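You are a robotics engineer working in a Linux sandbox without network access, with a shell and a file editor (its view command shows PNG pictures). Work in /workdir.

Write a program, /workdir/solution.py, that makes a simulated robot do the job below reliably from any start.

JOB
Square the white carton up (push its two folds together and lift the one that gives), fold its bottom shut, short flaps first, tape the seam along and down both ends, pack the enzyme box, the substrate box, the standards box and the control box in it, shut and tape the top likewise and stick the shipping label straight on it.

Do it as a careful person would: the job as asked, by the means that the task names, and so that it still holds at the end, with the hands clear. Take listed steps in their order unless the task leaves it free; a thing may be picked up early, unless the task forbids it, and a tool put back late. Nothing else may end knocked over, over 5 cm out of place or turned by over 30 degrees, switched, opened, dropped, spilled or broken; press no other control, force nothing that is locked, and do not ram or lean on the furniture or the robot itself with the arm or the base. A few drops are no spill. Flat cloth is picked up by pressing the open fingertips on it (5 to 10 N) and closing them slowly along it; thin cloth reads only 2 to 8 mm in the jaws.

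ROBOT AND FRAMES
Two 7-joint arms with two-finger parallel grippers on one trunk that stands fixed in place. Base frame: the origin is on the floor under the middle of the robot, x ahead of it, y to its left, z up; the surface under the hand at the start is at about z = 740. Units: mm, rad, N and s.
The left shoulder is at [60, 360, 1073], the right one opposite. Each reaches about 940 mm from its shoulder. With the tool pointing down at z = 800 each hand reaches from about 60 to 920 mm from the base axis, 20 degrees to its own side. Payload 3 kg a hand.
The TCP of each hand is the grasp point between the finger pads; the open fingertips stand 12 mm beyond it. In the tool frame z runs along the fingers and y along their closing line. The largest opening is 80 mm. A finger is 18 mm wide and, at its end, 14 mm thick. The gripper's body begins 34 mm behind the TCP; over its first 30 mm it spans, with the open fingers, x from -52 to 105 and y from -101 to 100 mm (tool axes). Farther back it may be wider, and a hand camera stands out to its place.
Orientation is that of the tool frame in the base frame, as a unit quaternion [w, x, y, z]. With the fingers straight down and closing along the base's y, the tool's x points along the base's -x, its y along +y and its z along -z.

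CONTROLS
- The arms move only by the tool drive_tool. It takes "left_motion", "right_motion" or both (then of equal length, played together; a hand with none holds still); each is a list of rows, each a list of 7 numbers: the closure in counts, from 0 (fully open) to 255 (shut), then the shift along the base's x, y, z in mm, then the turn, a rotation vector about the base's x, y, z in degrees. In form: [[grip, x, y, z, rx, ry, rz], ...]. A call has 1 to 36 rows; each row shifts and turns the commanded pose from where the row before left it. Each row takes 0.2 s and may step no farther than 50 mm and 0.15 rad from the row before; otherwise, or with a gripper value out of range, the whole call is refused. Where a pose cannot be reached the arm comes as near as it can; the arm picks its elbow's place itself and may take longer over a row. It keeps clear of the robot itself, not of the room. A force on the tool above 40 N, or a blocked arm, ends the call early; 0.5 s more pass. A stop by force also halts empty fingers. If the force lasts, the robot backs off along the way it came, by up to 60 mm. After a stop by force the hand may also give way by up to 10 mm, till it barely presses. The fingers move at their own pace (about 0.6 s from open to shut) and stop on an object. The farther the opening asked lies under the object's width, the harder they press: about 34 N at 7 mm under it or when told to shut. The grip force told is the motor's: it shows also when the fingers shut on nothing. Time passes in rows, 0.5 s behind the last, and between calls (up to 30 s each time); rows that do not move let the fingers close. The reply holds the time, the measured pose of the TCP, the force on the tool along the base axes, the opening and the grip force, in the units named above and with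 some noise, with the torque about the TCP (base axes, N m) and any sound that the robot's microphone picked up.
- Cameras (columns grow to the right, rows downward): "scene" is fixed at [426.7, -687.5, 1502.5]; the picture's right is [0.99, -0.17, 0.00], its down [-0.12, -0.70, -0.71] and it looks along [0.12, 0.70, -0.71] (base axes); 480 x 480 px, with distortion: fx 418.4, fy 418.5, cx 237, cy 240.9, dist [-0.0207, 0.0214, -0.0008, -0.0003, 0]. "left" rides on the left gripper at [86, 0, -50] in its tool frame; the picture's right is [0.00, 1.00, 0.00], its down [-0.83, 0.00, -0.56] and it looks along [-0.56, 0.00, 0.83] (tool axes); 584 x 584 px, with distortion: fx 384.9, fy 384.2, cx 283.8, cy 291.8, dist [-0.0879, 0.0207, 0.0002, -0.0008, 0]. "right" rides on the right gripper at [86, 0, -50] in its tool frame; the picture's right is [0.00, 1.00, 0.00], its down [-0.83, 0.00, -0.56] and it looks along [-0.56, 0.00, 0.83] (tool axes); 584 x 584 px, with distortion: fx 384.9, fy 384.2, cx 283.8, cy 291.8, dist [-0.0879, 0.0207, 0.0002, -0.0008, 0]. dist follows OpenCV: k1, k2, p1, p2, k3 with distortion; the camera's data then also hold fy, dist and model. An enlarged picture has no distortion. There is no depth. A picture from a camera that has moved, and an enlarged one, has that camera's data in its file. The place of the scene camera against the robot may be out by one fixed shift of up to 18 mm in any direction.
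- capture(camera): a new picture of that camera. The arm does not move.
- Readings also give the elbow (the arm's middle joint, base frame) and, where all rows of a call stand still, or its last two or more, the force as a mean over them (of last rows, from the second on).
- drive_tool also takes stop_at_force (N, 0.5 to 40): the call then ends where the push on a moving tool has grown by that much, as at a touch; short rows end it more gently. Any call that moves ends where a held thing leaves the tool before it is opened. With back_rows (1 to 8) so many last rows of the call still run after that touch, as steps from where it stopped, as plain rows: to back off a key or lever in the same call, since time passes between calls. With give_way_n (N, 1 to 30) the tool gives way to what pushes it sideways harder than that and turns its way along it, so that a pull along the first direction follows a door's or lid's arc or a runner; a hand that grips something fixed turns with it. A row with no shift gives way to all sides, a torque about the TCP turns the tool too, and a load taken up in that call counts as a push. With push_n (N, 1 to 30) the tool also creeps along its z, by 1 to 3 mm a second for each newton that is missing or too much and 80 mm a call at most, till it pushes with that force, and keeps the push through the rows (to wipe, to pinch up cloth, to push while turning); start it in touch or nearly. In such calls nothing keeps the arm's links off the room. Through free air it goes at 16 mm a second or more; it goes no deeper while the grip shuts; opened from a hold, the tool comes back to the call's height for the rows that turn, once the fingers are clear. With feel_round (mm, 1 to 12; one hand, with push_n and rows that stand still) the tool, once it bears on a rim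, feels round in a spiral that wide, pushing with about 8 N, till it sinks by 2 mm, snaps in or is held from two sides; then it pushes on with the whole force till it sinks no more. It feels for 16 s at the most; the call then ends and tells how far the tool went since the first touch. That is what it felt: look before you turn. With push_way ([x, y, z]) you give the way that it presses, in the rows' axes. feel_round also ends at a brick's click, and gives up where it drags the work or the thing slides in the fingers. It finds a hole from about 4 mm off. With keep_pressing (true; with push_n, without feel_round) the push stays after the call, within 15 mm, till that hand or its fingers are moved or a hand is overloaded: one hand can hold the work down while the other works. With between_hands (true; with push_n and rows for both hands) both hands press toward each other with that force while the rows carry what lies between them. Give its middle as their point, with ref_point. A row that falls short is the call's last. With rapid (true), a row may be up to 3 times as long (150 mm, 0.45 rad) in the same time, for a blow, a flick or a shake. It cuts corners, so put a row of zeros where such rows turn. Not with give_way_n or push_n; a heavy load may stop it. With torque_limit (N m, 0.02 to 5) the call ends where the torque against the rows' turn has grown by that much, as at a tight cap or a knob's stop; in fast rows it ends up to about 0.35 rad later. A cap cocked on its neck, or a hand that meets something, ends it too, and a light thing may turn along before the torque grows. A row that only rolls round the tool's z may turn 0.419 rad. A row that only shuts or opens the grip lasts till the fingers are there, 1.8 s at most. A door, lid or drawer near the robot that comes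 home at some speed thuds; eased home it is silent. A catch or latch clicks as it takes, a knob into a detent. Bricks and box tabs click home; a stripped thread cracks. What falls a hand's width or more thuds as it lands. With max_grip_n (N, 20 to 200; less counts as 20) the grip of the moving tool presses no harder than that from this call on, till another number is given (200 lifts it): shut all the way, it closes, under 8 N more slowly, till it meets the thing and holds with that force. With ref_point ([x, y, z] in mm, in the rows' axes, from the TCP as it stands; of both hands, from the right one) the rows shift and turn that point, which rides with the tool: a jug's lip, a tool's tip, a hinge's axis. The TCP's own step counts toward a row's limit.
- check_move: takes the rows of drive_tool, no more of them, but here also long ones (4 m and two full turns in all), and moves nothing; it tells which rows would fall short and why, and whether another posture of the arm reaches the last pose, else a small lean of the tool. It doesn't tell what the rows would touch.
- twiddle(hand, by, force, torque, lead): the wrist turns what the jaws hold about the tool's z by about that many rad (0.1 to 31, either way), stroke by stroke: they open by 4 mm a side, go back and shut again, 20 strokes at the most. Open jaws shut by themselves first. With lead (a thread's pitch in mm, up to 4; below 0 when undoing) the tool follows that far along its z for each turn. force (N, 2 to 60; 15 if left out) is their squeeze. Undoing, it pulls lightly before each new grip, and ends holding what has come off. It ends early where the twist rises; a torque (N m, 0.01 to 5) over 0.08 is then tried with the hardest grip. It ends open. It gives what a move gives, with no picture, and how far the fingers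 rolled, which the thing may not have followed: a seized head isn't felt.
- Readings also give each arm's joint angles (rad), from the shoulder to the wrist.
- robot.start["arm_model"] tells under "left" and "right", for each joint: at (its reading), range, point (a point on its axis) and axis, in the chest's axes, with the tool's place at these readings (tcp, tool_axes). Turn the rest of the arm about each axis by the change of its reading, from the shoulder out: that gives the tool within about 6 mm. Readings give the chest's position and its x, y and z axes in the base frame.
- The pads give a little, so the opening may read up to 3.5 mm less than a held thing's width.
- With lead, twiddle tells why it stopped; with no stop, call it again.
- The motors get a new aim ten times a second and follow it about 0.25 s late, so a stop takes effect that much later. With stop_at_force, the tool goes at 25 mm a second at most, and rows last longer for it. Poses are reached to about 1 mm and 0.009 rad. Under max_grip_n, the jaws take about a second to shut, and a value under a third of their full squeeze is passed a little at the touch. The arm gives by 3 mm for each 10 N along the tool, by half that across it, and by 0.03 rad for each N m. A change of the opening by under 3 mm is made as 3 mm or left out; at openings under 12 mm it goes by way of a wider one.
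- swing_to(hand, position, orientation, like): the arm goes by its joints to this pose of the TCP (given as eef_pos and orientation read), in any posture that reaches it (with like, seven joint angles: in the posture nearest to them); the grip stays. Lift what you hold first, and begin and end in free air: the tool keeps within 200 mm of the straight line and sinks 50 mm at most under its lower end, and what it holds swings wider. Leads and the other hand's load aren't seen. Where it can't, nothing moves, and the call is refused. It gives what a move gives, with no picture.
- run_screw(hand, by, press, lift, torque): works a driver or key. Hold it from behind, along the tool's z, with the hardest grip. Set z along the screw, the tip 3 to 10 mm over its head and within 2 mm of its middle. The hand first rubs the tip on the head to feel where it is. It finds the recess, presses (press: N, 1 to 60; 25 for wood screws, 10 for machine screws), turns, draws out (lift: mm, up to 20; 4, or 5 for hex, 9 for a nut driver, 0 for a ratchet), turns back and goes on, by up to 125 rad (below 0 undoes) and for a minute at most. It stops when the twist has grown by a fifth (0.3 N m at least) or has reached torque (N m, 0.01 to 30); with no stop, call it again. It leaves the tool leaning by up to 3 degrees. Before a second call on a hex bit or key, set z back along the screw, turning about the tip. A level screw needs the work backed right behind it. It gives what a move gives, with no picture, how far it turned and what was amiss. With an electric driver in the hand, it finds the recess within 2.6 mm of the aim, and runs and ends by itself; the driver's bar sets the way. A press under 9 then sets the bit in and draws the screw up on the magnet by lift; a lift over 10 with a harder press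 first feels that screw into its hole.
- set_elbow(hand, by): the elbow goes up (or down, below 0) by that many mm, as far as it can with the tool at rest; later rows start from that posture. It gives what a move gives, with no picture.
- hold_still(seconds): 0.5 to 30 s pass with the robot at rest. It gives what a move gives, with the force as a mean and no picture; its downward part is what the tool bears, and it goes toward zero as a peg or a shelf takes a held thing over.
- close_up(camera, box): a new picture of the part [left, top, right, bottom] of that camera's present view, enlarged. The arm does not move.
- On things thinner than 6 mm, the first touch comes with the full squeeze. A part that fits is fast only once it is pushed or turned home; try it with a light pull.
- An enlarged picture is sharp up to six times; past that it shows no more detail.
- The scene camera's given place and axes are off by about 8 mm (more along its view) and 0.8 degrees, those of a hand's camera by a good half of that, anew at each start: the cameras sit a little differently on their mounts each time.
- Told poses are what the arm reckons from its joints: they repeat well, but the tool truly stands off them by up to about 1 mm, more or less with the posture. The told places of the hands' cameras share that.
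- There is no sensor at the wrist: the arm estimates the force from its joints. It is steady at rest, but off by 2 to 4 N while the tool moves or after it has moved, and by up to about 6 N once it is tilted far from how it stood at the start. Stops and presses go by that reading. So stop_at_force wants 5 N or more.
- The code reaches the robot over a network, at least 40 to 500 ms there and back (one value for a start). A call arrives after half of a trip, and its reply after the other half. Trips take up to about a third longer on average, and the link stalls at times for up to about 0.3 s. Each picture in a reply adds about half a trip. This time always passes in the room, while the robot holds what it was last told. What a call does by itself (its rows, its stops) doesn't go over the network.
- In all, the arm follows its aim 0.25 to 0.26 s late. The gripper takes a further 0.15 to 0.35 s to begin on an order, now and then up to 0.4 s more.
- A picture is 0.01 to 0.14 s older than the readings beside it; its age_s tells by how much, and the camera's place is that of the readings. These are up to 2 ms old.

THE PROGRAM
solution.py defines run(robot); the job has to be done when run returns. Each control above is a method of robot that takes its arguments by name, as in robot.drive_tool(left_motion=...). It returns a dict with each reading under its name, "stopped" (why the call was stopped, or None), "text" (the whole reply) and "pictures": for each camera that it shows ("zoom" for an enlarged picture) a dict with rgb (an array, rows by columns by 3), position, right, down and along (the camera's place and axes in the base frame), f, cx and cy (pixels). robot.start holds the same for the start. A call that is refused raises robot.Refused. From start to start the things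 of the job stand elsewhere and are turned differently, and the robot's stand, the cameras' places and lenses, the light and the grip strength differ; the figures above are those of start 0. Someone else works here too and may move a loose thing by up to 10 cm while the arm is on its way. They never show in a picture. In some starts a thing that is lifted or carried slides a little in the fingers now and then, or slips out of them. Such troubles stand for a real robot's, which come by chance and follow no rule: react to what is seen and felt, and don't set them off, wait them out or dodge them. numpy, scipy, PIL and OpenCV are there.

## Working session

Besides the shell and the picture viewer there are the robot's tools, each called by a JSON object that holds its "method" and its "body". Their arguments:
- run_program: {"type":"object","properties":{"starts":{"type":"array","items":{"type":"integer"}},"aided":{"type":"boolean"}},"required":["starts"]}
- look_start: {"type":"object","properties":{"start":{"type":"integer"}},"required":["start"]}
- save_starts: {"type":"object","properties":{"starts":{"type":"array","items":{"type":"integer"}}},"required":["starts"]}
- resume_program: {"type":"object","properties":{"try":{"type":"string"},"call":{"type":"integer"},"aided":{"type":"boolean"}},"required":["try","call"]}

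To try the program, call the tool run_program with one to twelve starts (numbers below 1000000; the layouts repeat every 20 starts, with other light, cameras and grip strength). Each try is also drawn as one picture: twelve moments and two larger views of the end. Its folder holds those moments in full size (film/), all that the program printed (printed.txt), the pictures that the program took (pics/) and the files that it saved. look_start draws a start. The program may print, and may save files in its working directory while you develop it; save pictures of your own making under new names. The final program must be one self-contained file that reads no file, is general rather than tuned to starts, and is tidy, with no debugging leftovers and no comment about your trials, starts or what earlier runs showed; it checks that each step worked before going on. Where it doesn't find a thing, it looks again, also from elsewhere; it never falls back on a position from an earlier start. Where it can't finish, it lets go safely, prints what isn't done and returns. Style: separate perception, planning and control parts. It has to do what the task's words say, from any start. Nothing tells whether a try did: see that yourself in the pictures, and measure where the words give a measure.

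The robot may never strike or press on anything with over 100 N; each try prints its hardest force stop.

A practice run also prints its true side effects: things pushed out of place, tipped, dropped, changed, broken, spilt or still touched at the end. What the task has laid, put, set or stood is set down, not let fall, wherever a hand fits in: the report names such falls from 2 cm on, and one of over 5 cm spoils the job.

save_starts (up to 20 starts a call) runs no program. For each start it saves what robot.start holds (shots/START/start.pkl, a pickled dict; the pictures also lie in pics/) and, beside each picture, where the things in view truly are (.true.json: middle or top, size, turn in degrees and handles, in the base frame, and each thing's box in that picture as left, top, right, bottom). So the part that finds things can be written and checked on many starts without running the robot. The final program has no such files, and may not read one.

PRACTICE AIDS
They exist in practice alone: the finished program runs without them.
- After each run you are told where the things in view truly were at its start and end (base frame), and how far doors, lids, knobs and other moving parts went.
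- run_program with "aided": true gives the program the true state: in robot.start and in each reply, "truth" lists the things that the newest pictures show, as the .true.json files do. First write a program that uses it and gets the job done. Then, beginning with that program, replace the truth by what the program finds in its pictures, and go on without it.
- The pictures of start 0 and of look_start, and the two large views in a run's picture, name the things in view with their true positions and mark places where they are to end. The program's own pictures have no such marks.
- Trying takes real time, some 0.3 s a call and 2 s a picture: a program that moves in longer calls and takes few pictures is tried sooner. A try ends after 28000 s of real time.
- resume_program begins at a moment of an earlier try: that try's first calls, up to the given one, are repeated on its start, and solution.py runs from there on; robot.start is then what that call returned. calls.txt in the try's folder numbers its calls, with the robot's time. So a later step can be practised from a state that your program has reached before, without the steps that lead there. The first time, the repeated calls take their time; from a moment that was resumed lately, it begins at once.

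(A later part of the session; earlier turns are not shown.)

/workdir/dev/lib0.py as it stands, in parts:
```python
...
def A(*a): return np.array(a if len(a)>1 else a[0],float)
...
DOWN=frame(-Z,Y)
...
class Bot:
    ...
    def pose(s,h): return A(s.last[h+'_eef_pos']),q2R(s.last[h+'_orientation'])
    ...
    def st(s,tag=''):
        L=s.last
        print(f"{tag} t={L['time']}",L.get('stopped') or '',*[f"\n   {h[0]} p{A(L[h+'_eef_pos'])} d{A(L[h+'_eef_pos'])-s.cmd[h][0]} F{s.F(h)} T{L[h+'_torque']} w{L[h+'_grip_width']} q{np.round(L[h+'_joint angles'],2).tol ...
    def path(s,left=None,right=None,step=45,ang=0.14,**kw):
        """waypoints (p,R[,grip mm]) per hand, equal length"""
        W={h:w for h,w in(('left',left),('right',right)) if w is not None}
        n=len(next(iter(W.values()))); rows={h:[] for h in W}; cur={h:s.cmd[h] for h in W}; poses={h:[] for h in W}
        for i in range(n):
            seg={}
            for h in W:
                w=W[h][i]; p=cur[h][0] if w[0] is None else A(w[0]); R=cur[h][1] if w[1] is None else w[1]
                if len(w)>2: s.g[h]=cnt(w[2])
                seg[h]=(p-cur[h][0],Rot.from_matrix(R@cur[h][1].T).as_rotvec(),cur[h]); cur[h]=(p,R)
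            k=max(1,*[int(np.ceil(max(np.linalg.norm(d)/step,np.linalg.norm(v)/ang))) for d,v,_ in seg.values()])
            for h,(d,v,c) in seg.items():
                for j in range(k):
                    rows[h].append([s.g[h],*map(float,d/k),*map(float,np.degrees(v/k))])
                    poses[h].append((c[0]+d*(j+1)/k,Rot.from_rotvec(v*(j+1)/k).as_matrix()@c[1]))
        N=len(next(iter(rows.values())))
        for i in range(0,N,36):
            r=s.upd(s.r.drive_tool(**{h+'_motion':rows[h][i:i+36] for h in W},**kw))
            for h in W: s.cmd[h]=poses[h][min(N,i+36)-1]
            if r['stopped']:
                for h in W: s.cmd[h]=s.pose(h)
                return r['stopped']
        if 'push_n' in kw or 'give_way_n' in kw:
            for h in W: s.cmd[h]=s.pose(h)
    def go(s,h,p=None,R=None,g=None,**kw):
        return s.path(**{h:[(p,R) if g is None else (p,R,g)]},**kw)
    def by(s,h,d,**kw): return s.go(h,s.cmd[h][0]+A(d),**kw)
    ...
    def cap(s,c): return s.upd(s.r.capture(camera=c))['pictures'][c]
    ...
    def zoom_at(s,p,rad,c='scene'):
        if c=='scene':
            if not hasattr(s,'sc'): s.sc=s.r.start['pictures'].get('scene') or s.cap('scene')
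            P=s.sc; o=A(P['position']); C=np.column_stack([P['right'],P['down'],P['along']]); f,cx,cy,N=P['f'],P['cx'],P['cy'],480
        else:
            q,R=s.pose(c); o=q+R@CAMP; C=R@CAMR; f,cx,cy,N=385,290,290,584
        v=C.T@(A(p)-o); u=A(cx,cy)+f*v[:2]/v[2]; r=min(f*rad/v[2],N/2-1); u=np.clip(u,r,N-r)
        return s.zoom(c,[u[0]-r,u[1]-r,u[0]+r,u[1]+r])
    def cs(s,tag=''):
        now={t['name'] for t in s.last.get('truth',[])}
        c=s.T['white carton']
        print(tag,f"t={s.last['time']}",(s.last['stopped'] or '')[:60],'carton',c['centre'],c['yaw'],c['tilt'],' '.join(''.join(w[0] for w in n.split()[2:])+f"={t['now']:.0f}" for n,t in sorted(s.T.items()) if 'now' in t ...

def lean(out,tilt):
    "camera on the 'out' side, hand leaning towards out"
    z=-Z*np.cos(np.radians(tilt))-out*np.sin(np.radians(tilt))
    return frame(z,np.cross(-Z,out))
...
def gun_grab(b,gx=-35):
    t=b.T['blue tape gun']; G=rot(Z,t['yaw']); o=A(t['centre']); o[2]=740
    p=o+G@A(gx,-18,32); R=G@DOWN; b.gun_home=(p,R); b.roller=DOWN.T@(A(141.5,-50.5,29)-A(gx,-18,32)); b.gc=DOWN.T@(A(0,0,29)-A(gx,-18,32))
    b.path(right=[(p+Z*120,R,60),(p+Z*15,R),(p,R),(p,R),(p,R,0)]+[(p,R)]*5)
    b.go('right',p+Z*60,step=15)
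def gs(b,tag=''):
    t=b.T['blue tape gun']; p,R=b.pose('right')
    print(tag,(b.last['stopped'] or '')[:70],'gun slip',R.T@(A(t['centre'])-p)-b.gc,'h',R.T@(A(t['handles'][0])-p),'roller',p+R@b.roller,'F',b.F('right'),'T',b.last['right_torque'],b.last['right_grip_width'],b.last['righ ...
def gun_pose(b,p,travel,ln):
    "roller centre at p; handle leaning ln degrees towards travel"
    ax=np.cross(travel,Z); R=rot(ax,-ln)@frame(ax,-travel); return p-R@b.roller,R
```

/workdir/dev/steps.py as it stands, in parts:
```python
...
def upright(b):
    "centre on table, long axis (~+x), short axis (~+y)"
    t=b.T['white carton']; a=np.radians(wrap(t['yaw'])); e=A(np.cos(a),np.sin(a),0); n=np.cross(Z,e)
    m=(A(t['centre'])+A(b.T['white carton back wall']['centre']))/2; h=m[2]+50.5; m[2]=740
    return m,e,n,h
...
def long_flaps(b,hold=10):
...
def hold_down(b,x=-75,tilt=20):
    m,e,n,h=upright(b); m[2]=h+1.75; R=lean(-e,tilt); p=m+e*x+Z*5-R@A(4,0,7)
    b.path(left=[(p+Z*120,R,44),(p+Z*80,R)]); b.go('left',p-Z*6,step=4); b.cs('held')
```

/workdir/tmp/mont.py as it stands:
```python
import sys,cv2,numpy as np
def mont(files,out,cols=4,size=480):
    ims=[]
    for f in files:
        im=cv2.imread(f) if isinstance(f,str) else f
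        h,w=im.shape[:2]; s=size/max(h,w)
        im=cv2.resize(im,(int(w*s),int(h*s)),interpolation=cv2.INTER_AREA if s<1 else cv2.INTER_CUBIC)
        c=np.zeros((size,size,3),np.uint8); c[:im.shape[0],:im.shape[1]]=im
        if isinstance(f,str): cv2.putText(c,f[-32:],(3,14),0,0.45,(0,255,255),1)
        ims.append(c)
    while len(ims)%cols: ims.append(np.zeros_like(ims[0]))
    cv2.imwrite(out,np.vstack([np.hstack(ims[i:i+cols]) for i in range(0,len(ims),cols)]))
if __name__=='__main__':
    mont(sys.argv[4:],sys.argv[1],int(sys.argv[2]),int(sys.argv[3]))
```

```bash
cd /workdir
cat > dev/e6.py <<'E'
sn=lambda a:np.sin(np.radians(a)); cs_=lambda a:np.cos(np.radians(a))
def close_long(b):
    m,e,n,h=upright(b); m[2]=h
    RL=lean(-n,-28); pl=m+n*0-Z*5-RL@A(-9,0,12)
    def tip(out,a,dr=0):
        d=Z*cs_(a)-out*sn(a); R=lean(out,np.interp(a,(-26,0,45),(40,28,20))); return m+out*86.75+d*(85.5+dr)-R@A(0,0,12),R,60
    def P(out,a,r=55,gap=0):
        d=Z*cs_(a)-out*sn(a); f=out*cs_(a)+Z*sn(a)
        R=lean(out,np.interp(a,(-30,60),(55,35))); return m+out*86.75+d*r+f*(1.75+gap+5)-R@A(-4,0,7),R,70
    b.path(left=[(pl+Z*130+n*20,RL,80)]); b.st()
    b.path(left=[(pl+Z*30,RL),(pl,RL)],step=15); b.cs('hold'); b.cap('left')
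    b.path(right=[tip(-n,-26,50),tip(-n,-26,8)]); b.st();  b.cap('right')
    b.path(right=[tip(-n,-26,-2)],step=2); b.cs('tip')
    for a0,a1 in((-26,-14),(-14,0),(0,14),(14,30),(30,44)):
        stop=b.path(right=[tip(-n,a,-3) for a in range(a0+2,a1+1,2)]); b.cs(a1); assert not stop
    b.cap('right')
    b.path(left=[(pl+Z*130+n*70,RL),(m+n*200+Z*150,DOWN)]); b.cs('left off')
    b.path(right=[P(-n,a,75) for a in range(48,91,3)]); b.by('right',-Z*3); b.cs('r shut')
    b.path(left=[(P(n,-30,70,30)[0]+Z*60,)+P(n,-30)[1:],P(n,-30,70,30),P(n,-30,70,5)])
    for a0,a1 in((-30,0),(0,20),(20,50),(50,90)):
        stop=b.path(left=[P(n,a,np.interp(a,(30,90),(70,45))) for a in range(a0+2,a1+1,2)]); b.cs(a1); assert not stop
    b.st(); b.cap('left')
    b.path(left=[P(n,a,45) for a in range(90,35,-5)],right=[P(-n,a,75) for a in range(90,35,-5)]); b.path(**{k:[(b.cmd[k][0]+Z*70+s*n*150,None)] for k,s in(('left',1),('right',-1))}); b.cs('rel')
def run(robot):
    b=Bot(robot); b.cap('scene'); b.go('right',(546,-200,1100),lean(-Y,20)); close_long(b); b.cap('scene')
E
./mk lib0.py steps.py e6.py
```

```text
(no output)
```

{"method": "resume_program", "body": {"try": "014_start12", "call": 66, "aided": true}}

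```text
start 12: the program crashed; ended at 240 s after 13 calls; force stops 1, the hardest at 42 N; side effects: kit carton left bottom is still touched; kit carton back bottom is still touched; kit carton right bottom is still touched; picture: runs/017_start12/film.png
truly, at the start (base frame, mm): white carton middle [581.0, 90.0, 742.0], turned -93.0 degrees; enzyme box middle [472.0, 345.0, 758.0], turned 0.0 degrees; white carton inside top [537.0, 92.0, 828.0], turned -93.0 degrees; substrate box middle [620.0, 319.0, 759.0], turned 176.0 degrees; standards box middle [734.0, 297.0, 757.0], turned 45.0 degrees; control box middle [542.0, 499.0, 756.0], turned -172.0 degrees; white carton back top flap middle [666.0, -85.0, 752.0], turned to 0.0 degrees (shut 90.0, open 0.0); white carton back wall middle [572.0, -80.0, 752.0], turned to 178.0 degrees (shut 90.0, open 0.0); leaflet middle [885.0, -17.0, 873.0], turned -89.0 degrees; blue tape gun middle [664.0, -334.0, 769.0], turned 0.0 degrees; white carton left bottom flap middle [494.0, 130.0, 749.0], turned to 0.0 degrees (shut 90.0, open 0.0); white carton left wall middle [583.0, 125.0, 749.0], turned to 2.0 degrees (shut 90.0, open 0.0); white carton back bottom flap middle [478.0, -75.0, 752.0], turned to 0.0 degrees (shut 90.0, open 0.0); white carton front bottom flap middle [488.0, 95.0, 742.0], turned to 0.0 degrees (shut 90.0, open 0.0); white carton front top flap middle [675.0, 85.0, 742.0], turned to 0.0 degrees (shut 90.0, open 0.0); white carton left top flap middle [673.0, 120.0, 749.0], turned to 0.0 degrees (shut 90.0, open 0.0)
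truly, at the end (base frame, mm): white carton middle [547.0, 147.0, 876.0], turned -178.0 degrees; enzyme box middle [551.0, 520.0, 758.0], turned 0.0 degrees; white carton inside top [550.0, 60.0, 921.0], turned -178.0 degrees; substrate box middle [640.0, 520.0, 759.0], turned -180.0 degrees; standards box middle [729.0, 520.0, 757.0], turned 0.0 degrees; control box middle [460.0, 520.0, 756.0], turned -180.0 degrees; shipping label middle [581.0, -517.0, 815.0], turned -72.0 degrees; white carton back bottom flap middle [547.0, -6.0, 965.0], turned to 28.4 degrees (shut 90.0, open 0.0); white carton right bottom flap middle [469.0, 57.0, 918.0], turned to 96.6 degrees (shut 90.0, open 0.0); white carton left bottom flap middle [627.0, 63.0, 918.0], turned to 96.4 degrees (shut 90.0, open 0.0); white carton back wall middle [548.0, -27.0, 876.0], turned to 91.5 degrees (shut 90.0, open 0.0); white carton front bottom flap middle [547.0, 166.0, 966.0], turned to -26.4 degrees (shut 90.0, open 0.0); white carton right wall middle [426.0, 56.0, 876.0], turned to 88.5 degrees (shut 90.0, open 0.0); white carton back top flap middle [548.0, -30.0, 783.0], turned to -3.6 degrees (shut 90.0, open 0.0); white carton front top flap middle [547.0, 144.0, 783.0], turned to 3.1 degrees (shut 90.0, open 0.0); white carton right top flap middle [426.0, 57.0, 786.0], turned to 0.2 degrees (shut 90.0, open 0.0)
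truly, parts that move: white carton back top flap turns from 90 (shut) to 0 (open) degrees: 0 at the start, -4.8 to 0 on the way, -3.6 at the end; white carton back wall turns from 90 (shut) to 0 (open) degrees: 178 at the start, 91.5 to 178 on the way, 91.5 at the end; white carton left bottom flap turns from 90 (shut) to 0 (open) degrees: 0 at the start, 0 to 96.5 on the way, 96.4 at the end; white carton left wall turns from 90 (shut) to 0 (open) degrees: 2 at the start, 2 to 88.5 on the way, 88.5 at the end; white carton back bottom flap turns from 90 (shut) to 0 (open) degrees: 0 at the start, -26.6 to 28.6 on the way, 28.4 at the end; white carton front bottom flap turns from 90 (shut) to 0 (open) degrees: 0 at the start, -26.5 to 0 on the way, -26.4 at the end; white carton front top flap turns from 90 (shut) to 0 (open) degrees: 0 at the start, 0 to 3.3 on the way, 3.1 at the end; white carton left top flap turns from 90 (shut) to 0 (open) degrees: 0 at the start, 0 to 0 on the way, 0 at the end
 t=220.9  
   l p[ 544.3   67.4 1066.8] d[-1.4 -0.3  0.5] F[ 1.4 -0.8 -1.6] T[-0.13, 0.43, -0.22] w79.8 q[-1.12, -0.38, 1.45, 2.15, 0.98, 1.08, 1.43] 
   r p[ 546.  -200.5 1099.7] d[ 0.  -0.5 -0.3] F[ 0.9 -0.7 -0.8] T[0.03, 0.13, 0.05] w0.0 q[0.57, -0.18, -0.34, 2.22, 0.33, 1.03, -1.5]
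hold t=223.4  carton [548.0, 137.0, 876.0] -179.0 90 bbf=-26 btf=-2 fbf=-26 ftf=1 lbf=92 lw=88 rbf=92 rw=88 FL [-0.8  0.5  2.3] FR [ 1.2 -0.8 -0.6]
 t=225.2  
   l p[544.8  47.4 937.8] d[-1.2 -0.3  1.5] F[-2.9  0.4  0.6] T[-0.34, 0.08, 0.16] w79.8 q[-1.51, -0.52, 1.94, 2.18, 1.27, 0.94, 1.22] 
   r p[ 548.6  -86.7 1019.6] d[ 0.2 -1.3 -0.1] F[-0.3  0.5  0.3] T[-0.14, 0.1, 0.13] w60.0 q[0.68, 0.04, -0.31, 2.25, 0.96, 0.84, -1.88]
tip t=227.4  carton [548.0, 138.0, 876.0] -179.0 90 bbf=-27 btf=-2 fbf=-26 ftf=1 lbf=92 lw=88 rbf=92 rw=88 FL [-1.7  1.9  0.1] FR [-0.9 -2.1  5. ]
-14 t=229.3  carton [548.0, 141.0, 876.0] -179.0 90 bbf=-17 btf=-4 fbf=-26 ftf=3 lbf=92 lw=88 rbf=92 rw=88 FL [-1.8  2.3  0. ] FR [-2.2 -3.2  6.1]
0 t=231.4  carton [548.0, 143.0, 876.0] -179.0 90 bbf=-4 btf=-5 fbf=-26 ftf=3 lbf=92 lw=88 rbf=92 rw=88 FL [-2.1  2.1  0.2] FR [-1.6 -5.2  6.8]
14 t=233.5  carton [548.0, 143.0, 876.0] -179.0 90 bbf=10 btf=-5 fbf=-26 ftf=3 lbf=92 lw=88 rbf=92 rw=88 FL [-2.1  1.1  0.4] FR [ 0.3 -2.4  8.6]
30 t=237.9  carton [548.0, 141.0, 876.0] -179.0 90 bbf=26 btf=-4 fbf=-26 ftf=2 lbf=93 lw=88 rbf=93 rw=88 FL [ 0.3  4.  -3.8] FR [-2.8 -8.1 14.7]
44 t=240.3 stopped in row 7 (right hand): the force on the tool passed  carton [547.0, 147.0, 876.0] -178.0 90 bbf=29 btf=-4 fbf=-26 ftf=3 lbf=96 lw=88 rbf=97 rw=88 FL [-0.5 -0.8  2.2] FR [-1.8 -0.7  6.2]
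Traceback (most recent call last):
  File "solution.py", line 201, in run
    b=Bot(robot); b.cap('scene'); b.go('right',(546,-200,1100),lean(-Y,20)); close_long(b); b.cap('scene')
                                                                             ~~~~~~~~~~^^^
  File "solution.py", line 191, in close_long
    stop=b.path(right=[tip(-n,a,-3) for a in range(a0+2,a1+1,2)]); b.cs(a1); assert not stop
                                                                                    ^^^^^^^^
AssertionError
```

```bash
cd /workdir && ls runs/017_start12/film runs/017_start12/pics && python -c "
import sys,glob; sys.path.insert(0,'tmp')
from mont import mont
f=sorted(glob.glob('runs/017_start12/pics/*.png'))[-2:]+sorted(glob.glob('runs/017_start12/film/*'))[-2:]
print(f); mont(f,'tmp/m1.jpg',2,560)"
```

```text
runs/017_start12/film:
00_191s.png
01_191s.png
02_212s.png
03_212s.png
04_212s.png
05_212s.png
06_223s.png
07_223s.png
08_238s.png
09_238s.png
10_240s.png
11_240s.png

runs/017_start12/pics:
091_scene.json
091_scene.png
096_left.json
096_left.png
098_right.json
098_right.png
['runs/017_start12/pics/096_left.png', 'runs/017_start12/pics/098_right.png', 'runs/017_start12/film/10_240s.png', 'runs/017_start12/film/11_240s.png']
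```

View /workdir/tmp/m1.jpg

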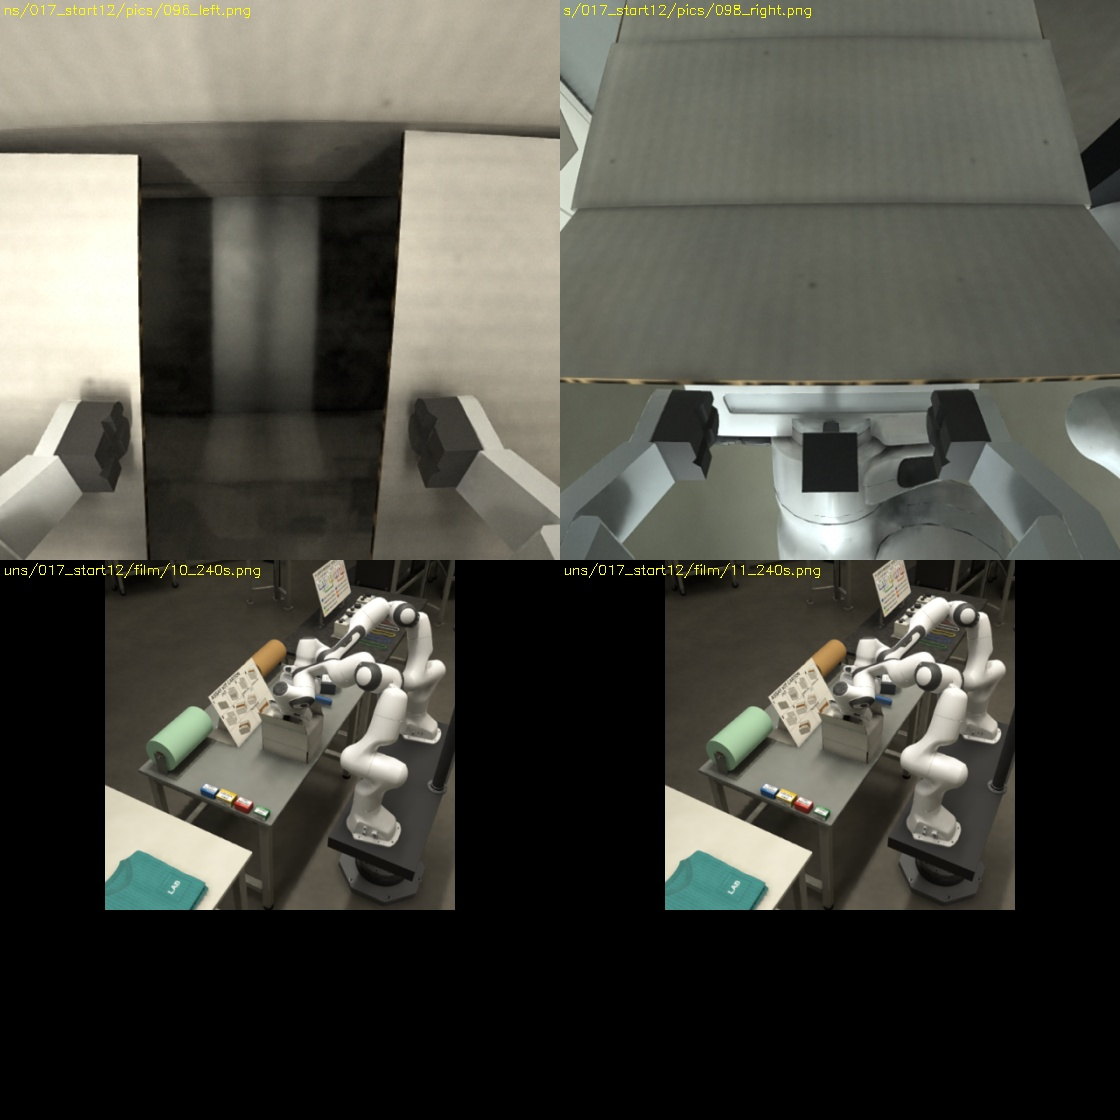

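```bash
cd /workdir && cat > dev/e7.py <<'E'
sn=lambda a:np.sin(np.radians(a)); cs_=lambda a:np.cos(np.radians(a))
def crease(b,s,wmin):
    m,e,n,h=upright(b); out=e*s; H=m+out*123.5+n*23; H[2]=h-3.5; R=lean(-n,0)
    P=lambda w,dep,gap=0:(H-out*(w/2-gap)+Z*(12-dep),R,w)
    b.path(right=[P(72,-130,8),P(72,-25,8)]); b.path(right=[P(72,38,8)],step=8); b.cs('in')
    for w in (64,56,48,40,33,27,22,17):
        if w<wmin: break
        b.path(right=[P(w,38)]*2); b.cs(f"w{w} {b.last['right_grip_width']} {b.last['right_gripper_force']}")
    b.cap('right')
    b.path(right=[P(w,38,3) for w in (30,40,50,60,70)]+[P(72,-30,8)],step=10); b.by('right',Z*100); b.cs('rel')
def run(robot):
    b=Bot(robot); b.cap('scene'); crease(b,1,17); crease(b,-1,27); b.by('right',(0,-200,50)); long_flaps(b,1); b.cap('scene')
E
./mk lib0.py steps.py e7.py
```

```text
(no output)
```

{"method": "resume_program", "body": {"try": "014_start12", "call": 66, "aided": true}}

```text
start 12: the program ran to its end; ended at 280 s after 37 calls; force stops 0; side effects: none; picture: runs/018_start12/film.png
truly, at the start (base frame, mm): white carton middle [581.0, 90.0, 742.0], turned -93.0 degrees; enzyme box middle [472.0, 345.0, 758.0], turned 0.0 degrees; white carton inside top [537.0, 92.0, 828.0], turned -93.0 degrees; substrate box middle [620.0, 319.0, 759.0], turned 176.0 degrees; standards box middle [734.0, 297.0, 757.0], turned 45.0 degrees; control box middle [542.0, 499.0, 756.0], turned -172.0 degrees; white carton back top flap middle [666.0, -85.0, 752.0], turned to 0.0 degrees (shut 90.0, open 0.0); white carton back wall middle [572.0, -80.0, 752.0], turned to 178.0 degrees (shut 90.0, open 0.0); leaflet middle [885.0, -17.0, 873.0], turned -89.0 degrees; blue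 tape gun middle [664.0, -334.0, 769.0], turned 0.0 degrees; white carton left bottom flap middle [494.0, 130.0, 749.0], turned to 0.0 degrees (shut 90.0, open 0.0); white carton left wall middle [583.0, 125.0, 749.0], turned to 2.0 degrees (shut 90.0, open 0.0); white carton back bottom flap middle [478.0, -75.0, 752.0], turned to 0.0 degrees (shut 90.0, open 0.0); white carton front bottom flap middle [488.0, 95.0, 742.0], turned to 0.0 degrees (shut 90.0, open 0.0); white carton front top flap middle [675.0, 85.0, 742.0], turned to 0.0 degrees (shut 90.0, open 0.0); white carton left top flap middle [673.0, 120.0, 749.0], turned to 0.0 degrees (shut 90.0, open 0.0)
truly, at the end (base frame, mm): white carton middle [541.0, 141.0, 876.0], turned -176.0 degrees; enzyme box middle [551.0, 520.0, 758.0], turned 0.0 degrees; white carton inside top [546.0, 54.0, 921.0], turned -176.0 degrees; substrate box middle [640.0, 520.0, 759.0], turned -180.0 degrees; standards box middle [729.0, 520.0, 757.0], turned 0.0 degrees; control box middle [460.0, 520.0, 756.0], turned -180.0 degrees; shipping label middle [581.0, -517.0, 815.0], turned -72.0 degrees; white carton front bottom flap middle [543.0, 108.0, 955.0], turned to 49.9 degrees (shut 90.0, open 0.0); white carton back bottom flap middle [546.0, 0.0, 955.0], turned to 49.8 degrees (shut 90.0, open 0.0); white carton back wall middle [549.0, -33.0, 876.0], turned to 91.3 degrees (shut 90.0, open 0.0); white carton right bottom flap middle [466.0, 48.0, 924.0], turned to 88.3 degrees (shut 90.0, open 0.0); white carton left bottom flap middle [623.0, 60.0, 921.0], turned to 92.8 degrees (shut 90.0, open 0.0); white carton back top flap middle [549.0, -34.0, 783.0], turned to -1.4 degrees (shut 90.0, open 0.0); white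 carton front top flap middle [541.0, 140.0, 783.0], turned to 0.8 degrees (shut 90.0, open 0.0); white carton right wall middle [423.0, 46.0, 876.0], turned to 88.7 degrees (shut 90.0, open 0.0); white carton left wall middle [666.0, 62.0, 876.0], turned to 88.7 degrees (shut 90.0, open 0.0)
truly, parts that move: white carton back top flap turns from 90 (shut) to 0 (open) degrees: 0 at the start, -2 to 0 on the way, -1.4 at the end; white carton back wall turns from 90 (shut) to 0 (open) degrees: 178 at the start, 91.2 to 178 on the way, 91.3 at the end; white carton left bottom flap turns from 90 (shut) to 0 (open) degrees: 0 at the start, 0 to 160.5 on the way, 92.8 at the end; white carton left wall turns from 90 (shut) to 0 (open) degrees: 2 at the start, 2 to 88.8 on the way, 88.7 at the end; white carton back bottom flap turns from 90 (shut) to 0 (open) degrees: 0 at the start, -26.4 to 90.3 on the way, 49.8 at the end; white carton front bottom flap turns from 90 (shut) to 0 (open) degrees: 0 at the start, -26.5 to 90.4 on the way, 49.9 at the end; white carton front top flap turns from 90 (shut) to 0 (open) degrees: 0 at the start, 0 to 1.2 on the way, 0.8 at the end; white carton left top flap turns from 90 (shut) to 0 (open) degrees: 0 at the start, -0.1 to 0 on the way, -0.1 at the end
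93 lw=88 rbf=77 rw=88 FL [-1.3 -0.4  0. ] FR [-0.7 -0.1 -0.2]
in t=236.3  carton [548.0, 136.0, 876.0] -178.0 90 bbf=-26 btf=-2 fbf=-26 ftf=1 lbf=93 rbf=123 rw=88 FL [-0.7  0.1  0.6] FR [-0.4 -1.6  3.2]
w64 65.0 1.5 t=237.9  carton [547.0, 136.0, 876.0] -178.0 90 bbf=-26 btf=-2 fbf=-26 ftf=1 lbf=93 rbf=123 rw=88 FL [-0.6 -0.2  0.3] FR [-1.3 -1.6  0.5]
w56 56.5 2.0 t=239.5  carton [547.0, 137.0, 876.0] -177.0 90 bbf=-26 btf=-2 fbf=-26 ftf=1 lbf=93 rbf=126 rw=88 FL [-0.8  0.1  0.6] FR [-0.1 -0.4 -0.7]
w48 46.8 2.0 t=240.6  carton [547.0, 138.0, 877.0] -177.0 90 bbf=-26 btf=-2 fbf=-26 ftf=1 lbf=93 rbf=132 rw=89 FL [-0.8 -0.1  0.6] FR [ 0.3 -0.6 -1.2]
w40 39.5 2.3 t=242.2  carton [547.0, 138.0, 876.0] -177.0 90 bbf=-26 btf=-2 fbf=-26 ftf=1 lbf=93 rbf=137 rw=88 FL [-0.7  0.3  0.4] FR [-0.2  0.3  0.5]
w33 32.0 2.4 t=243.3  carton [546.0, 139.0, 876.0] -176.0 90 bbf=-26 btf=-2 fbf=-26 ftf=1 lbf=93 rbf=143 rw=88 FL [-0.8  0.   0.7] FR [ 1.3 -0.7 -0.5]
w27 27.0 3.3 t=244.9  carton [545.0, 139.0, 876.0] -176.0 90 bbf=-26 btf=-2 fbf=-26 ftf=1 lbf=93 rbf=148 rw=88 FL [-0.4  0.1  0.5] FR [1.3 1.  2.5]
rel t=249.6  carton [541.0, 140.0, 876.0] -176.0 90 bbf=-26 fbf=-26 ftf=1 lbf=93 lw=88 rbf=87 rw=88 FL [-0.7 -0.3 -2.1] FR [ 0.4 -0.7 -0.5]
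0 t=260.9  carton [541.0, 142.0, 877.0] -176.0 90 btf=-2 fbf=3 lbf=93 lw=88 rbf=86 rw=88 FL [ 0.5  2.4 -2.6] FR [-0.4 -3.9 -2. ]
10 t=262.6  carton [540.0, 143.0, 878.0] -176.0 90 bbf=10 btf=-2 fbf=13 lbf=93 lw=88 rbf=87 rw=88 FL [ 1.7  3.  -1.4] FR [-0.3 -4.4 -0.8]
20 t=264.4  carton [543.0, 140.0, 878.0] -176.0 90 bbf=21 btf=-2 fbf=22 lbf=93 lw=88 rbf=87 rw=88 FL [-0.5  2.8 -0.1] FR [ 1.5 -5.  -1.7]
50 t=268.1  carton [541.0, 141.0, 876.0] -176.0 90 bbf=48 btf=-2 fbf=49 ftf=1 lbf=93 lw=89 rbf=88 rw=89 FL [0.5 2.4 6.5] FR [ 0.1 -0.7  6.6]
90 t=272.8  carton [541.0, 141.0, 876.0] -176.0 90 bbf=90 btf=-2 fbf=90 ftf=1 lbf=93 lw=89 rbf=91 rw=89 FL [-0.5 -5.2 13. ] FR [-1.2  3.6 13.7]
 t=272.8  
   l p[541.9  89.2 943.5] d[ 0.6 -2.7  6.8] F[-0.5 -5.2 13. ] T[-0.1, 0.24, -0.07] w69.8 q[-0.17, 0.17, 0.62, 2.33, 0.92, 0.56, -1.86] 
   r p[545.2  16.9 943.3] d[-1.5  2.8  6.6] F[-1.2  3.6 13.7] T[0.13, 0.19, -0.19] w70.0 q[0.97, 0.32, -0.42, 2.1, 1.11, 0.74, -1.9]
 t=274.5  carton [541.0, 141.0, 876.0] -176.0 90 bbf=90 btf=-2 fbf=90 ftf=1 lbf=93 lw=89 rbf=91 rw=89 FL [-0.2 -5.4 13.1] FR [-1.   3.6 14. ]
rel t=279.3  carton [541.0, 141.0, 876.0] -176.0 90 bbf=50 btf=-1 fbf=50 ftf=1 lbf=93 lw=89 rbf=88 rw=89 FL [0.6 0.3 1.7] FR [-0.6 -0.1 -0.4]
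```

```bash
cd /workdir && ./p | head -12 | cut -c1-200
```

```text
in t=216.5  carton [547.0, 137.0, 876.0] -179.0 90 bbf=-26 btf=-2 fbf=-26 ftf=1 lbf=122 lw=88 rbf=77 FL [ 1.4 -1.6  0.4] FR [-0.1  0.   3.1]
w64 64.8 0.9 t=217.6  carton [547.0, 137.0, 876.0] -179.0 90 bbf=-26 btf=-2 fbf=-26 ftf=1 lbf=123 lw=88 rbf=77 FL [ 1.4 -1.5  0.4] FR [ 2.1 -1.4  2.9]
w56 56.2 1.7 t=218.7  carton [546.0, 136.0, 876.0] -178.0 90 bbf=-26 btf=-2 fbf=-26 ftf=1 lbf=126 lw=88 rbf=77 FL [ 1.2 -1.  -0.1] FR [-1.7 -0.6  1.4]
w48 45.8 3.5 t=219.8  carton [544.0, 136.0, 876.0] -178.0 90 bbf=-26 btf=-2 fbf=-26 ftf=1 lbf=133 lw=89 rbf=77 FL [ 0.3 -0.4  0.6] FR [-0.4  0.4  1.1]
w40 39.0 1.7 t=220.9  carton [545.0, 136.0, 876.0] -178.0 90 bbf=-26 btf=-2 fbf=-26 ftf=1 lbf=137 lw=89 rbf=77 FL [ 0.6 -0.7  0.7] FR [-1.9  0.   1.5]
w33 32.8 1.6 t=222.5  carton [544.0, 136.0, 877.0] -178.0 90 bbf=-26 btf=-2 fbf=-26 ftf=1 lbf=143 lw=89 rbf=77 FL [ 0.3 -0.7  0.6] FR [-2.5 -1.   2.9]
w27 27.0 0.3 t=224.1  carton [544.0, 136.0, 877.0] -178.0 90 bbf=-26 btf=-2 fbf=-26 ftf=1 lbf=148 lw=89 rbf=77 FL [ 0.3 -0.6  0.7] FR [-2.7  0.   2.3]
w22 22.0 2.5 t=225.7  carton [545.0, 136.0, 876.0] -178.0 90 bbf=-26 btf=-2 fbf=-26 ftf=1 lbf=154 lw=89 rbf=77 FL [ 0.5 -0.6  0.8] FR [-1.3 -0.1 -0.7]
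w17 17.0 4.0 t=227.0 stopped in row 2 (right hand): the held thing left the tool; carton [545.0, 136.0, 876.0] -178.0 90 bbf=-26 btf=-2 fbf=-26 ftf=1 lbf=160 lw=89 rbf=77 FL [ 0.5 -0.7  0.8] FR [-1.5 
rel t=231.7  carton [549.0, 136.0, 876.0] -178.0 90 bbf=-26 fbf=-26 ftf=1 lbf=93 lw=88 rbf=77 rw=88 FL [-1.3 -0.4  0. ] FR [-0.7 -0.1 -0.2]
in t=236.3  carton [548.0, 136.0, 876.0] -178.0 90 bbf=-26 btf=-2 fbf=-26 ftf=1 lbf=93 rbf=123 rw=88 FL [-0.7  0.1  0.6] FR [-0.4 -1.6  3.2]
w64 65.0 1.5 t=237.9  carton [547.0, 136.0, 876.0] -178.0 90 bbf=-26 btf=-2 fbf=-26 ftf=1 lbf=93 rbf=123 rw=88 FL [-0.6 -0.2  0.3] FR [-1.3 -1.6  0.5]
```

```bash
cd /workdir
tail -2 runs/018_start12/calls.txt
cat > dev/e8.py <<'E'
def run(robot):
    b=Bot(robot); b.cap('scene'); b.go('right',(600,-330,1000),DOWN); b.cap('right')
    gun_grab(b); gs(b,'lift'); hold_down(b); b.st()
    m,e,n,h=upright(b); m[2]=h+1.75
    b.path(right=[(b.cmd['right'][0]+A(-100,0,200),None),gun_pose(b,m+e*100-n*250+Z*40,-e,0),gun_pose(b,m+e*150+Z*40,-e,0)],step=30,ang=.1); gs(b,'up'); b.st(); b.cap('left'); b.zoom_at(m+e*100,200); b.cs()
    b.path(right=[gun_pose(b,m+e*150-Z*55,-e,0)],step=20); gs(b,'down'); b.zoom_at(m+e*100,200)
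E
./mk lib0.py steps.py e8.py
```

```text
102 279.3 s drive_tool
103 279.5 s capture
```

{"method": "resume_program", "body": {"try": "018_start12", "call": 103, "aided": true}}

```text
start 12: the program ran to its end; ended at 308 s after 13 calls; force stops 1, the hardest at 40 N; side effects: kit carton back bottom is still touched; kit carton front bottom is still touched; picture: runs/019_start12/film.png
truly, at the start (base frame, mm): white carton middle [581.0, 90.0, 742.0], turned -93.0 degrees; enzyme box middle [472.0, 345.0, 758.0], turned 0.0 degrees; white carton inside top [537.0, 92.0, 828.0], turned -93.0 degrees; substrate box middle [620.0, 319.0, 759.0], turned 176.0 degrees; standards box middle [734.0, 297.0, 757.0], turned 45.0 degrees; control box middle [542.0, 499.0, 756.0], turned -172.0 degrees; white carton back top flap middle [666.0, -85.0, 752.0], turned to 0.0 degrees (shut 90.0, open 0.0); white carton back wall middle [572.0, -80.0, 752.0], turned to 178.0 degrees (shut 90.0, open 0.0); leaflet middle [885.0, -17.0, 873.0], turned -89.0 degrees; blue tape gun middle [664.0, -334.0, 769.0], turned 0.0 degrees; white carton left bottom flap middle [494.0, 130.0, 749.0], turned to 0.0 degrees (shut 90.0, open 0.0); white carton left wall middle [583.0, 125.0, 749.0], turned to 2.0 degrees (shut 90.0, open 0.0); white carton back bottom flap middle [478.0, -75.0, 752.0], turned to 0.0 degrees (shut 90.0, open 0.0); white carton front bottom flap middle [488.0, 95.0, 742.0], turned to 0.0 degrees (shut 90.0, open 0.0); white carton front top flap middle [675.0, 85.0, 742.0], turned to 0.0 degrees (shut 90.0, open 0.0); white carton left top flap middle [673.0, 120.0, 749.0], turned to 0.0 degrees (shut 90.0, open 0.0)
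truly, at the end (base frame, mm): white carton middle [541.0, 138.0, 876.0], turned -176.0 degrees; enzyme box middle [551.0, 520.0, 758.0], turned 0.0 degrees; white carton inside top [547.0, 52.0, 921.0], turned -176.0 degrees; substrate box middle [640.0, 520.0, 759.0], turned -180.0 degrees; standards box middle [729.0, 520.0, 757.0], turned 0.0 degrees; control box middle [460.0, 520.0, 756.0], turned -180.0 degrees; shipping label middle [581.0, -517.0, 815.0], turned -72.0 degrees; white carton right bottom flap middle [466.0, 45.0, 922.0], turned to 91.2 degrees (shut 90.0, open 0.0); white carton right wall middle [423.0, 43.0, 876.0], turned to 88.6 degrees (shut 90.0, open 0.0); white carton back bottom flap middle [546.0, 8.0, 927.0], turned to 90.3 degrees (shut 90.0, open 0.0); white carton front bottom flap middle [544.0, 95.0, 927.0], turned to 90.4 degrees (shut 90.0, open 0.0); white carton back wall middle [549.0, -35.0, 876.0], turned to 91.4 degrees (shut 90.0, open 0.0); white carton left bottom flap middle [623.0, 58.0, 921.0], turned to 92.8 degrees (shut 90.0, open 0.0); white carton right top flap middle [423.0, 43.0, 786.0], turned to 0.2 degrees (shut 90.0, open 0.0); white carton left wall middle [666.0, 60.0, 876.0], turned to 88.6 degrees (shut 90.0, open 0.0); white carton front top flap middle [541.0, 138.0, 783.0], turned to 0.9 degrees (shut 90.0, open 0.0)
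truly, parts that move: white carton back top flap turns from 90 (shut) to 0 (open) degrees: 0 at the start, -2 to 0 on the way, -0.1 at the end; white carton back wall turns from 90 (shut) to 0 (open) degrees: 178 at the start, 91.2 to 178 on the way, 91.4 at the end; white carton left bottom flap turns from 90 (shut) to 0 (open) degrees: 0 at the start, 0 to 160.5 on the way, 92.8 at the end; white carton left wall turns from 90 (shut) to 0 (open) degrees: 2 at the start, 2 to 88.8 on the way, 88.6 at the end; white carton back bottom flap turns from 90 (shut) to 0 (open) degrees: 0 at the start, -26.4 to 90.3 on the way, 90.3 at the end; white carton front bottom flap turns from 90 (shut) to 0 (open) degrees: 0 at the start, -26.5 to 90.4 on the way, 90.4 at the end; white carton front top flap turns from 90 (shut) to 0 (open) degrees: 0 at the start, 0 to 1.2 on the way, 0.9 at the end; white carton left top flap turns from 90 (shut) to 0 (open) degrees: 0 at the start, -0.1 to 0 on the way, -0.1 at the end
lift  gun slip [-0.2 -0.4 60. ] h [57.8 -0.6 63.2] roller [ 805.3 -384.4  828.7] F [-0.2 -0.8 -0.9] T [0.07, 0.08, 0.05] 0.0 18.4 []
held t=296.2  carton [541.0, 138.0, 876.0] -176.0 90 bbf=90 fbf=90 lbf=93 rbf=90 rw=89 FL [-2.6  1.4 22.6] FR [-0.3  0.2 -0.6]
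 t=296.2  
   l p[471.8  48.3 942.8] d[ 0.3 -0.6  7.6] F[-2.6  1.4 22.6] T[-0.16, 0.12, 0.05] w42.8 q[-0.9, -0.75, 1.66, 2.43, 0.94, 0.59, 0.16] 
   r p[ 628.7 -351.4  832.4] d[-0.3  0.6  0.4] F[-0.3  0.2 -0.6] T[0.04, 0.04, 0.12] w0.0 q[0.47, 0.49, -0.44, 2.14, 0.37, 0.59, -0.24]
up  gun slip [-340.9 -110.9 -393.2] h [-375.4 -187.  -401.4] roller [694.8  62.  969.5] F [-1.5 -0.8  0.3] T [-0.07, -0.16, -0.04] 0.0 18.0 []
 t=305.2  
   l p[471.8  48.5 942.8] d[ 0.3 -0.4  7.6] F[-1.7 -0.3 22.3] T[-0.09, 0.19, 0.05] w43.0 q[-0.9, -0.75, 1.66, 2.43, 0.94, 0.59, 0.16] 
   r p[ 726.4   61.  1146.2] d[-0.9 -0.2  1.5] F[-1.5 -0.8  0.3] T[-0.07, -0.16, -0.04] w0.0 q[0.56, 0.67, -0.32, 1.38, 1.85, 1.45, 1.12]
 t=305.2  carton [541.0, 138.0, 876.0] -176.0 90 bbf=90 fbf=90 ftf=1 lbf=93 rbf=91 rw=89 FL [-1.7 -0.3 22.3] FR [-1.5 -0.8  0.3]
down  gun slip [-244.5 -111.4 -393.7] h [-278.7 -187.4 -402.2] roller [696.4  62.6 874. ] F [-1.2 -0.4  0.1] T [-0.02, -0.03, 0.08] 0.0 18.2 []
```

```bash
cd /workdir && N=3 ./v 3 480
```

```text
(no output)
```

View /workdir/tmp/m1.jpg

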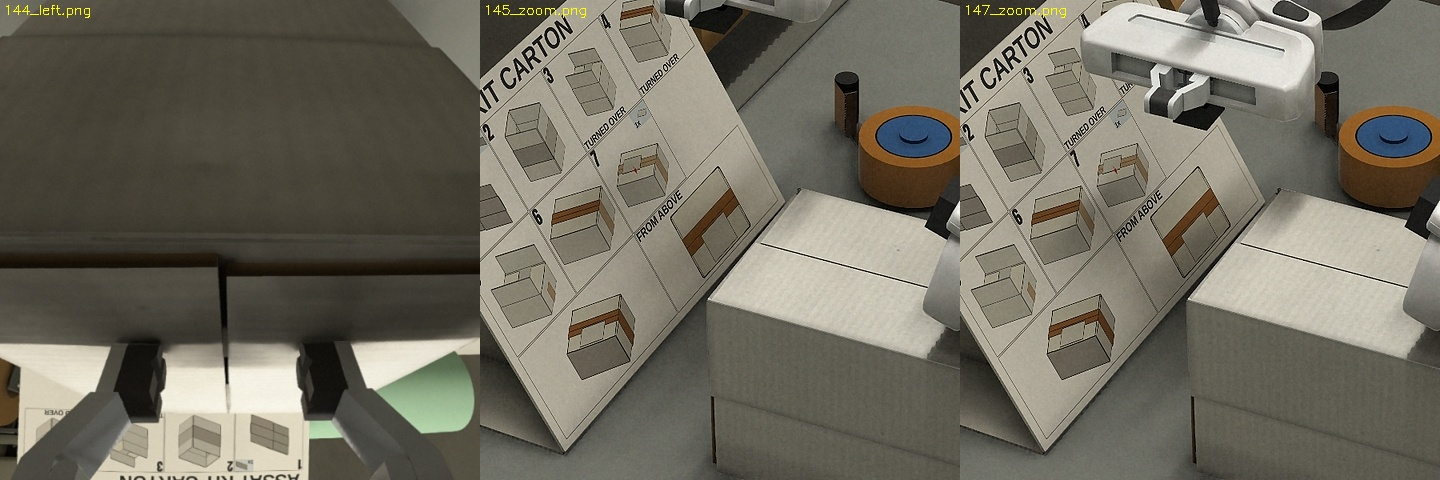

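```bash
cd /workdir && tail -14 runs/019_start12/calls.txt; python - <<'E'
import re
s=open('dev/lib0.py').read()
s=s.replace("""            if r['stopped']:
""","""            if r['stopped']:
                print('STOP',r['stopped'],*[(h,s.pose(h)[0]) for h in W])
""")
open('dev/lib0.py','w').write(s)
E
./mk lib0.py steps.py e8.py
```

```text
103 279.5 s capture
104 279.8 s capture
105 283.1 s drive_tool
106 283.3 s capture
107 285.6 s drive_tool
108 287.7 s drive_tool
109 291.1 s drive_tool
110 296.2 s drive_tool
111 304.1 s drive_tool
112 305.2 s drive_tool
113 305.4 s capture
114 305.6 s close_up
115 307.4 s drive_tool
116 307.6 s close_up
```

{"method": "resume_program", "body": {"try": "018_start12", "call": 103, "aided": true}}

```text
start 12: the program ran to its end; ended at 308 s after 13 calls; force stops 1, the hardest at 40 N; side effects: kit carton back bottom is still touched; kit carton front bottom is still touched; picture: runs/020_start12/film.png
truly, at the start (base frame, mm): white carton middle [581.0, 90.0, 742.0], turned -93.0 degrees; enzyme box middle [472.0, 345.0, 758.0], turned 0.0 degrees; white carton inside top [537.0, 92.0, 828.0], turned -93.0 degrees; substrate box middle [620.0, 319.0, 759.0], turned 176.0 degrees; standards box middle [734.0, 297.0, 757.0], turned 45.0 degrees; control box middle [542.0, 499.0, 756.0], turned -172.0 degrees; white carton back top flap middle [666.0, -85.0, 752.0], turned to 0.0 degrees (shut 90.0, open 0.0); white carton back wall middle [572.0, -80.0, 752.0], turned to 178.0 degrees (shut 90.0, open 0.0); leaflet middle [885.0, -17.0, 873.0], turned -89.0 degrees; blue tape gun middle [664.0, -334.0, 769.0], turned 0.0 degrees; white carton left bottom flap middle [494.0, 130.0,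 749.0], turned to 0.0 degrees (shut 90.0, open 0.0); white carton left wall middle [583.0, 125.0, 749.0], turned to 2.0 degrees (shut 90.0, open 0.0); white carton back bottom flap middle [478.0, -75.0, 752.0], turned to 0.0 degrees (shut 90.0, open 0.0); white carton front bottom flap middle [488.0, 95.0, 742.0], turned to 0.0 degrees (shut 90.0, open 0.0); white carton front top flap middle [675.0, 85.0, 742.0], turned to 0.0 degrees (shut 90.0, open 0.0); white carton left top flap middle [673.0, 120.0, 749.0], turned to 0.0 degrees (shut 90.0, open 0.0)
truly, at the end (base frame, mm): white carton middle [541.0, 138.0, 876.0], turned -176.0 degrees; enzyme box middle [551.0, 520.0, 758.0], turned 0.0 degrees; white carton inside top [547.0, 52.0, 921.0], turned -176.0 degrees; substrate box middle [640.0, 520.0, 759.0], turned -180.0 degrees; standards box middle [729.0, 520.0, 757.0], turned 0.0 degrees; control box middle [460.0, 520.0, 756.0], turned -180.0 degrees; shipping label middle [581.0, -517.0, 815.0], turned -72.0 degrees; white carton right bottom flap middle [466.0, 45.0, 922.0], turned to 91.2 degrees (shut 90.0, open 0.0); white carton right wall middle [423.0, 43.0, 876.0], turned to 88.6 degrees (shut 90.0, open 0.0); white carton back bottom flap middle [546.0, 8.0, 927.0], turned to 90.3 degrees (shut 90.0, open 0.0); white carton front bottom flap middle [544.0, 95.0, 927.0], turned to 90.4 degrees (shut 90.0, open 0.0); white carton back wall middle [549.0, -35.0, 876.0], turned to 91.4 degrees (shut 90.0, open 0.0); white carton left bottom flap middle [623.0, 58.0, 921.0], turned to 92.8 degrees (shut 90.0, open 0.0); white carton right top flap middle [423.0, 43.0, 786.0], turned to 0.2 degrees (shut 90.0, open 0.0); white carton left wall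 middle [666.0, 60.0, 876.0], turned to 88.6 degrees (shut 90.0, open 0.0); white carton front top flap middle [541.0, 138.0, 783.0], turned to 0.9 degrees (shut 90.0, open 0.0)
truly, parts that move: white carton back top flap turns from 90 (shut) to 0 (open) degrees: 0 at the start, -1.4 to 0 on the way, -1.4 at the end; white carton back wall turns from 90 (shut) to 0 (open) degrees: 178 at the start, 91.3 to 178 on the way, 91.4 at the end; white carton left bottom flap turns from 90 (shut) to 0 (open) degrees: 0 at the start, 0 to 92.8 on the way, 92.8 at the end; white carton left wall turns from 90 (shut) to 0 (open) degrees: 2 at the start, 2 to 88.7 on the way, 88.6 at the end; white carton back bottom flap turns from 90 (shut) to 0 (open) degrees: 0 at the start, 0 to 90.3 on the way, 90.3 at the end; white carton front bottom flap turns from 90 (shut) to 0 (open) degrees: 0 at the start, 0 to 90.4 on the way, 90.4 at the end; white carton front top flap turns from 90 (shut) to 0 (open) degrees: 0 at the start, 0 to 0.9 on the way, 0.9 at the end; white carton left top flap turns from 90 (shut) to 0 (open) degrees: 0 at the start, -0.1 to 0 on the way, -0.1 at the end
STOP stopped in row 8 (right hand): the force on the tool passed its limit at 40 N (the readings are from after the stop); the commanded pose is now the measured one ('right', array([ 628.9, -352.4,  780.9]))
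lift  gun slip [-0.2 -0.4 60. ] h [57.8 -0.6 63.2] roller [ 805.3 -384.4  828.7] F [-0.2 -0.8 -0.9] T [0.07, 0.08, 0.05] 0.0 18.4 []
held t=296.2  carton [541.0, 138.0, 876.0] -176.0 90 bbf=90 fbf=90 ftf=1 lw=89 rbf=90 rw=89 FL [-2.6  1.4 22.6] FR [-0.3  0.2 -0.6]
 t=296.2  
   l p[471.8  48.3 942.8] d[ 0.3 -0.6  7.6] F[-2.6  1.4 22.6] T[-0.16, 0.12, 0.05] w42.8 q[-0.9, -0.75, 1.66, 2.43, 0.94, 0.59, 0.16] 
   r p[ 628.7 -351.4  832.4] d[-0.3  0.6  0.4] F[-0.3  0.2 -0.6] T[0.04, 0.04, 0.12] w0.0 q[0.47, 0.49, -0.44, 2.14, 0.37, 0.59, -0.24]
up  gun slip [-340.9 -110.9 -393.2] h [-375.4 -187.  -401.4] roller [694.8  62.  969.5] F [-1.5 -0.8  0.3] T [-0.07, -0.16, -0.04] 0.0 18.0 []
 t=305.2  
   l p[471.8  48.5 942.8] d[ 0.3 -0.4  7.6] F[-1.7 -0.3 22.3] T[-0.09, 0.19, 0.05] w43.0 q[-0.9, -0.75, 1.66, 2.43, 0.94, 0.59, 0.16] 
   r p[ 726.4   61.  1146.2] d[-0.9 -0.2  1.5] F[-1.5 -0.8  0.3] T[-0.07, -0.16, -0.04] w0.0 q[0.56, 0.67, -0.32, 1.38, 1.85, 1.45, 1.12]
 t=305.2  carton [541.0, 138.0, 876.0] -176.0 90 bbf=90 fbf=90 ftf=1 lw=89 rbf=91 rw=89 FL [-1.7 -0.3 22.3] FR [-1.5 -0.8  0.3]
down  gun slip [-244.5 -111.4 -393.7] h [-278.7 -187.4 -402.2] roller [696.4  62.6 874. ] F [-1.2 -0.4  0.1] T [-0.02, -0.03, 0.08] 0.0 18.2 []
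```

```bash
cd /workdir && ./p | head -3 | cut -c1-600
```

```text
STOP stopped in row 8 (right hand): the force on the tool passed its limit at 40 N (the readings are from after the stop); the commanded pose is now the measured one ('right', array([ 628.9, -352.4,  780.9]))
lift  gun slip [-0.2 -0.4 60. ] h [57.8 -0.6 63.2] roller [ 805.3 -384.4  828.7] F [-0.2 -0.8 -0.9] T [0.07, 0.08, 0.05] 0.0 18.4 []
held t=296.2  carton [541.0, 138.0, 876.0] -176.0 90 bbf=90 fbf=90 ftf=1 lw=89 rbf=90 rw=89 FL [-2.6  1.4 22.6] FR [-0.3  0.2 -0.6]
```

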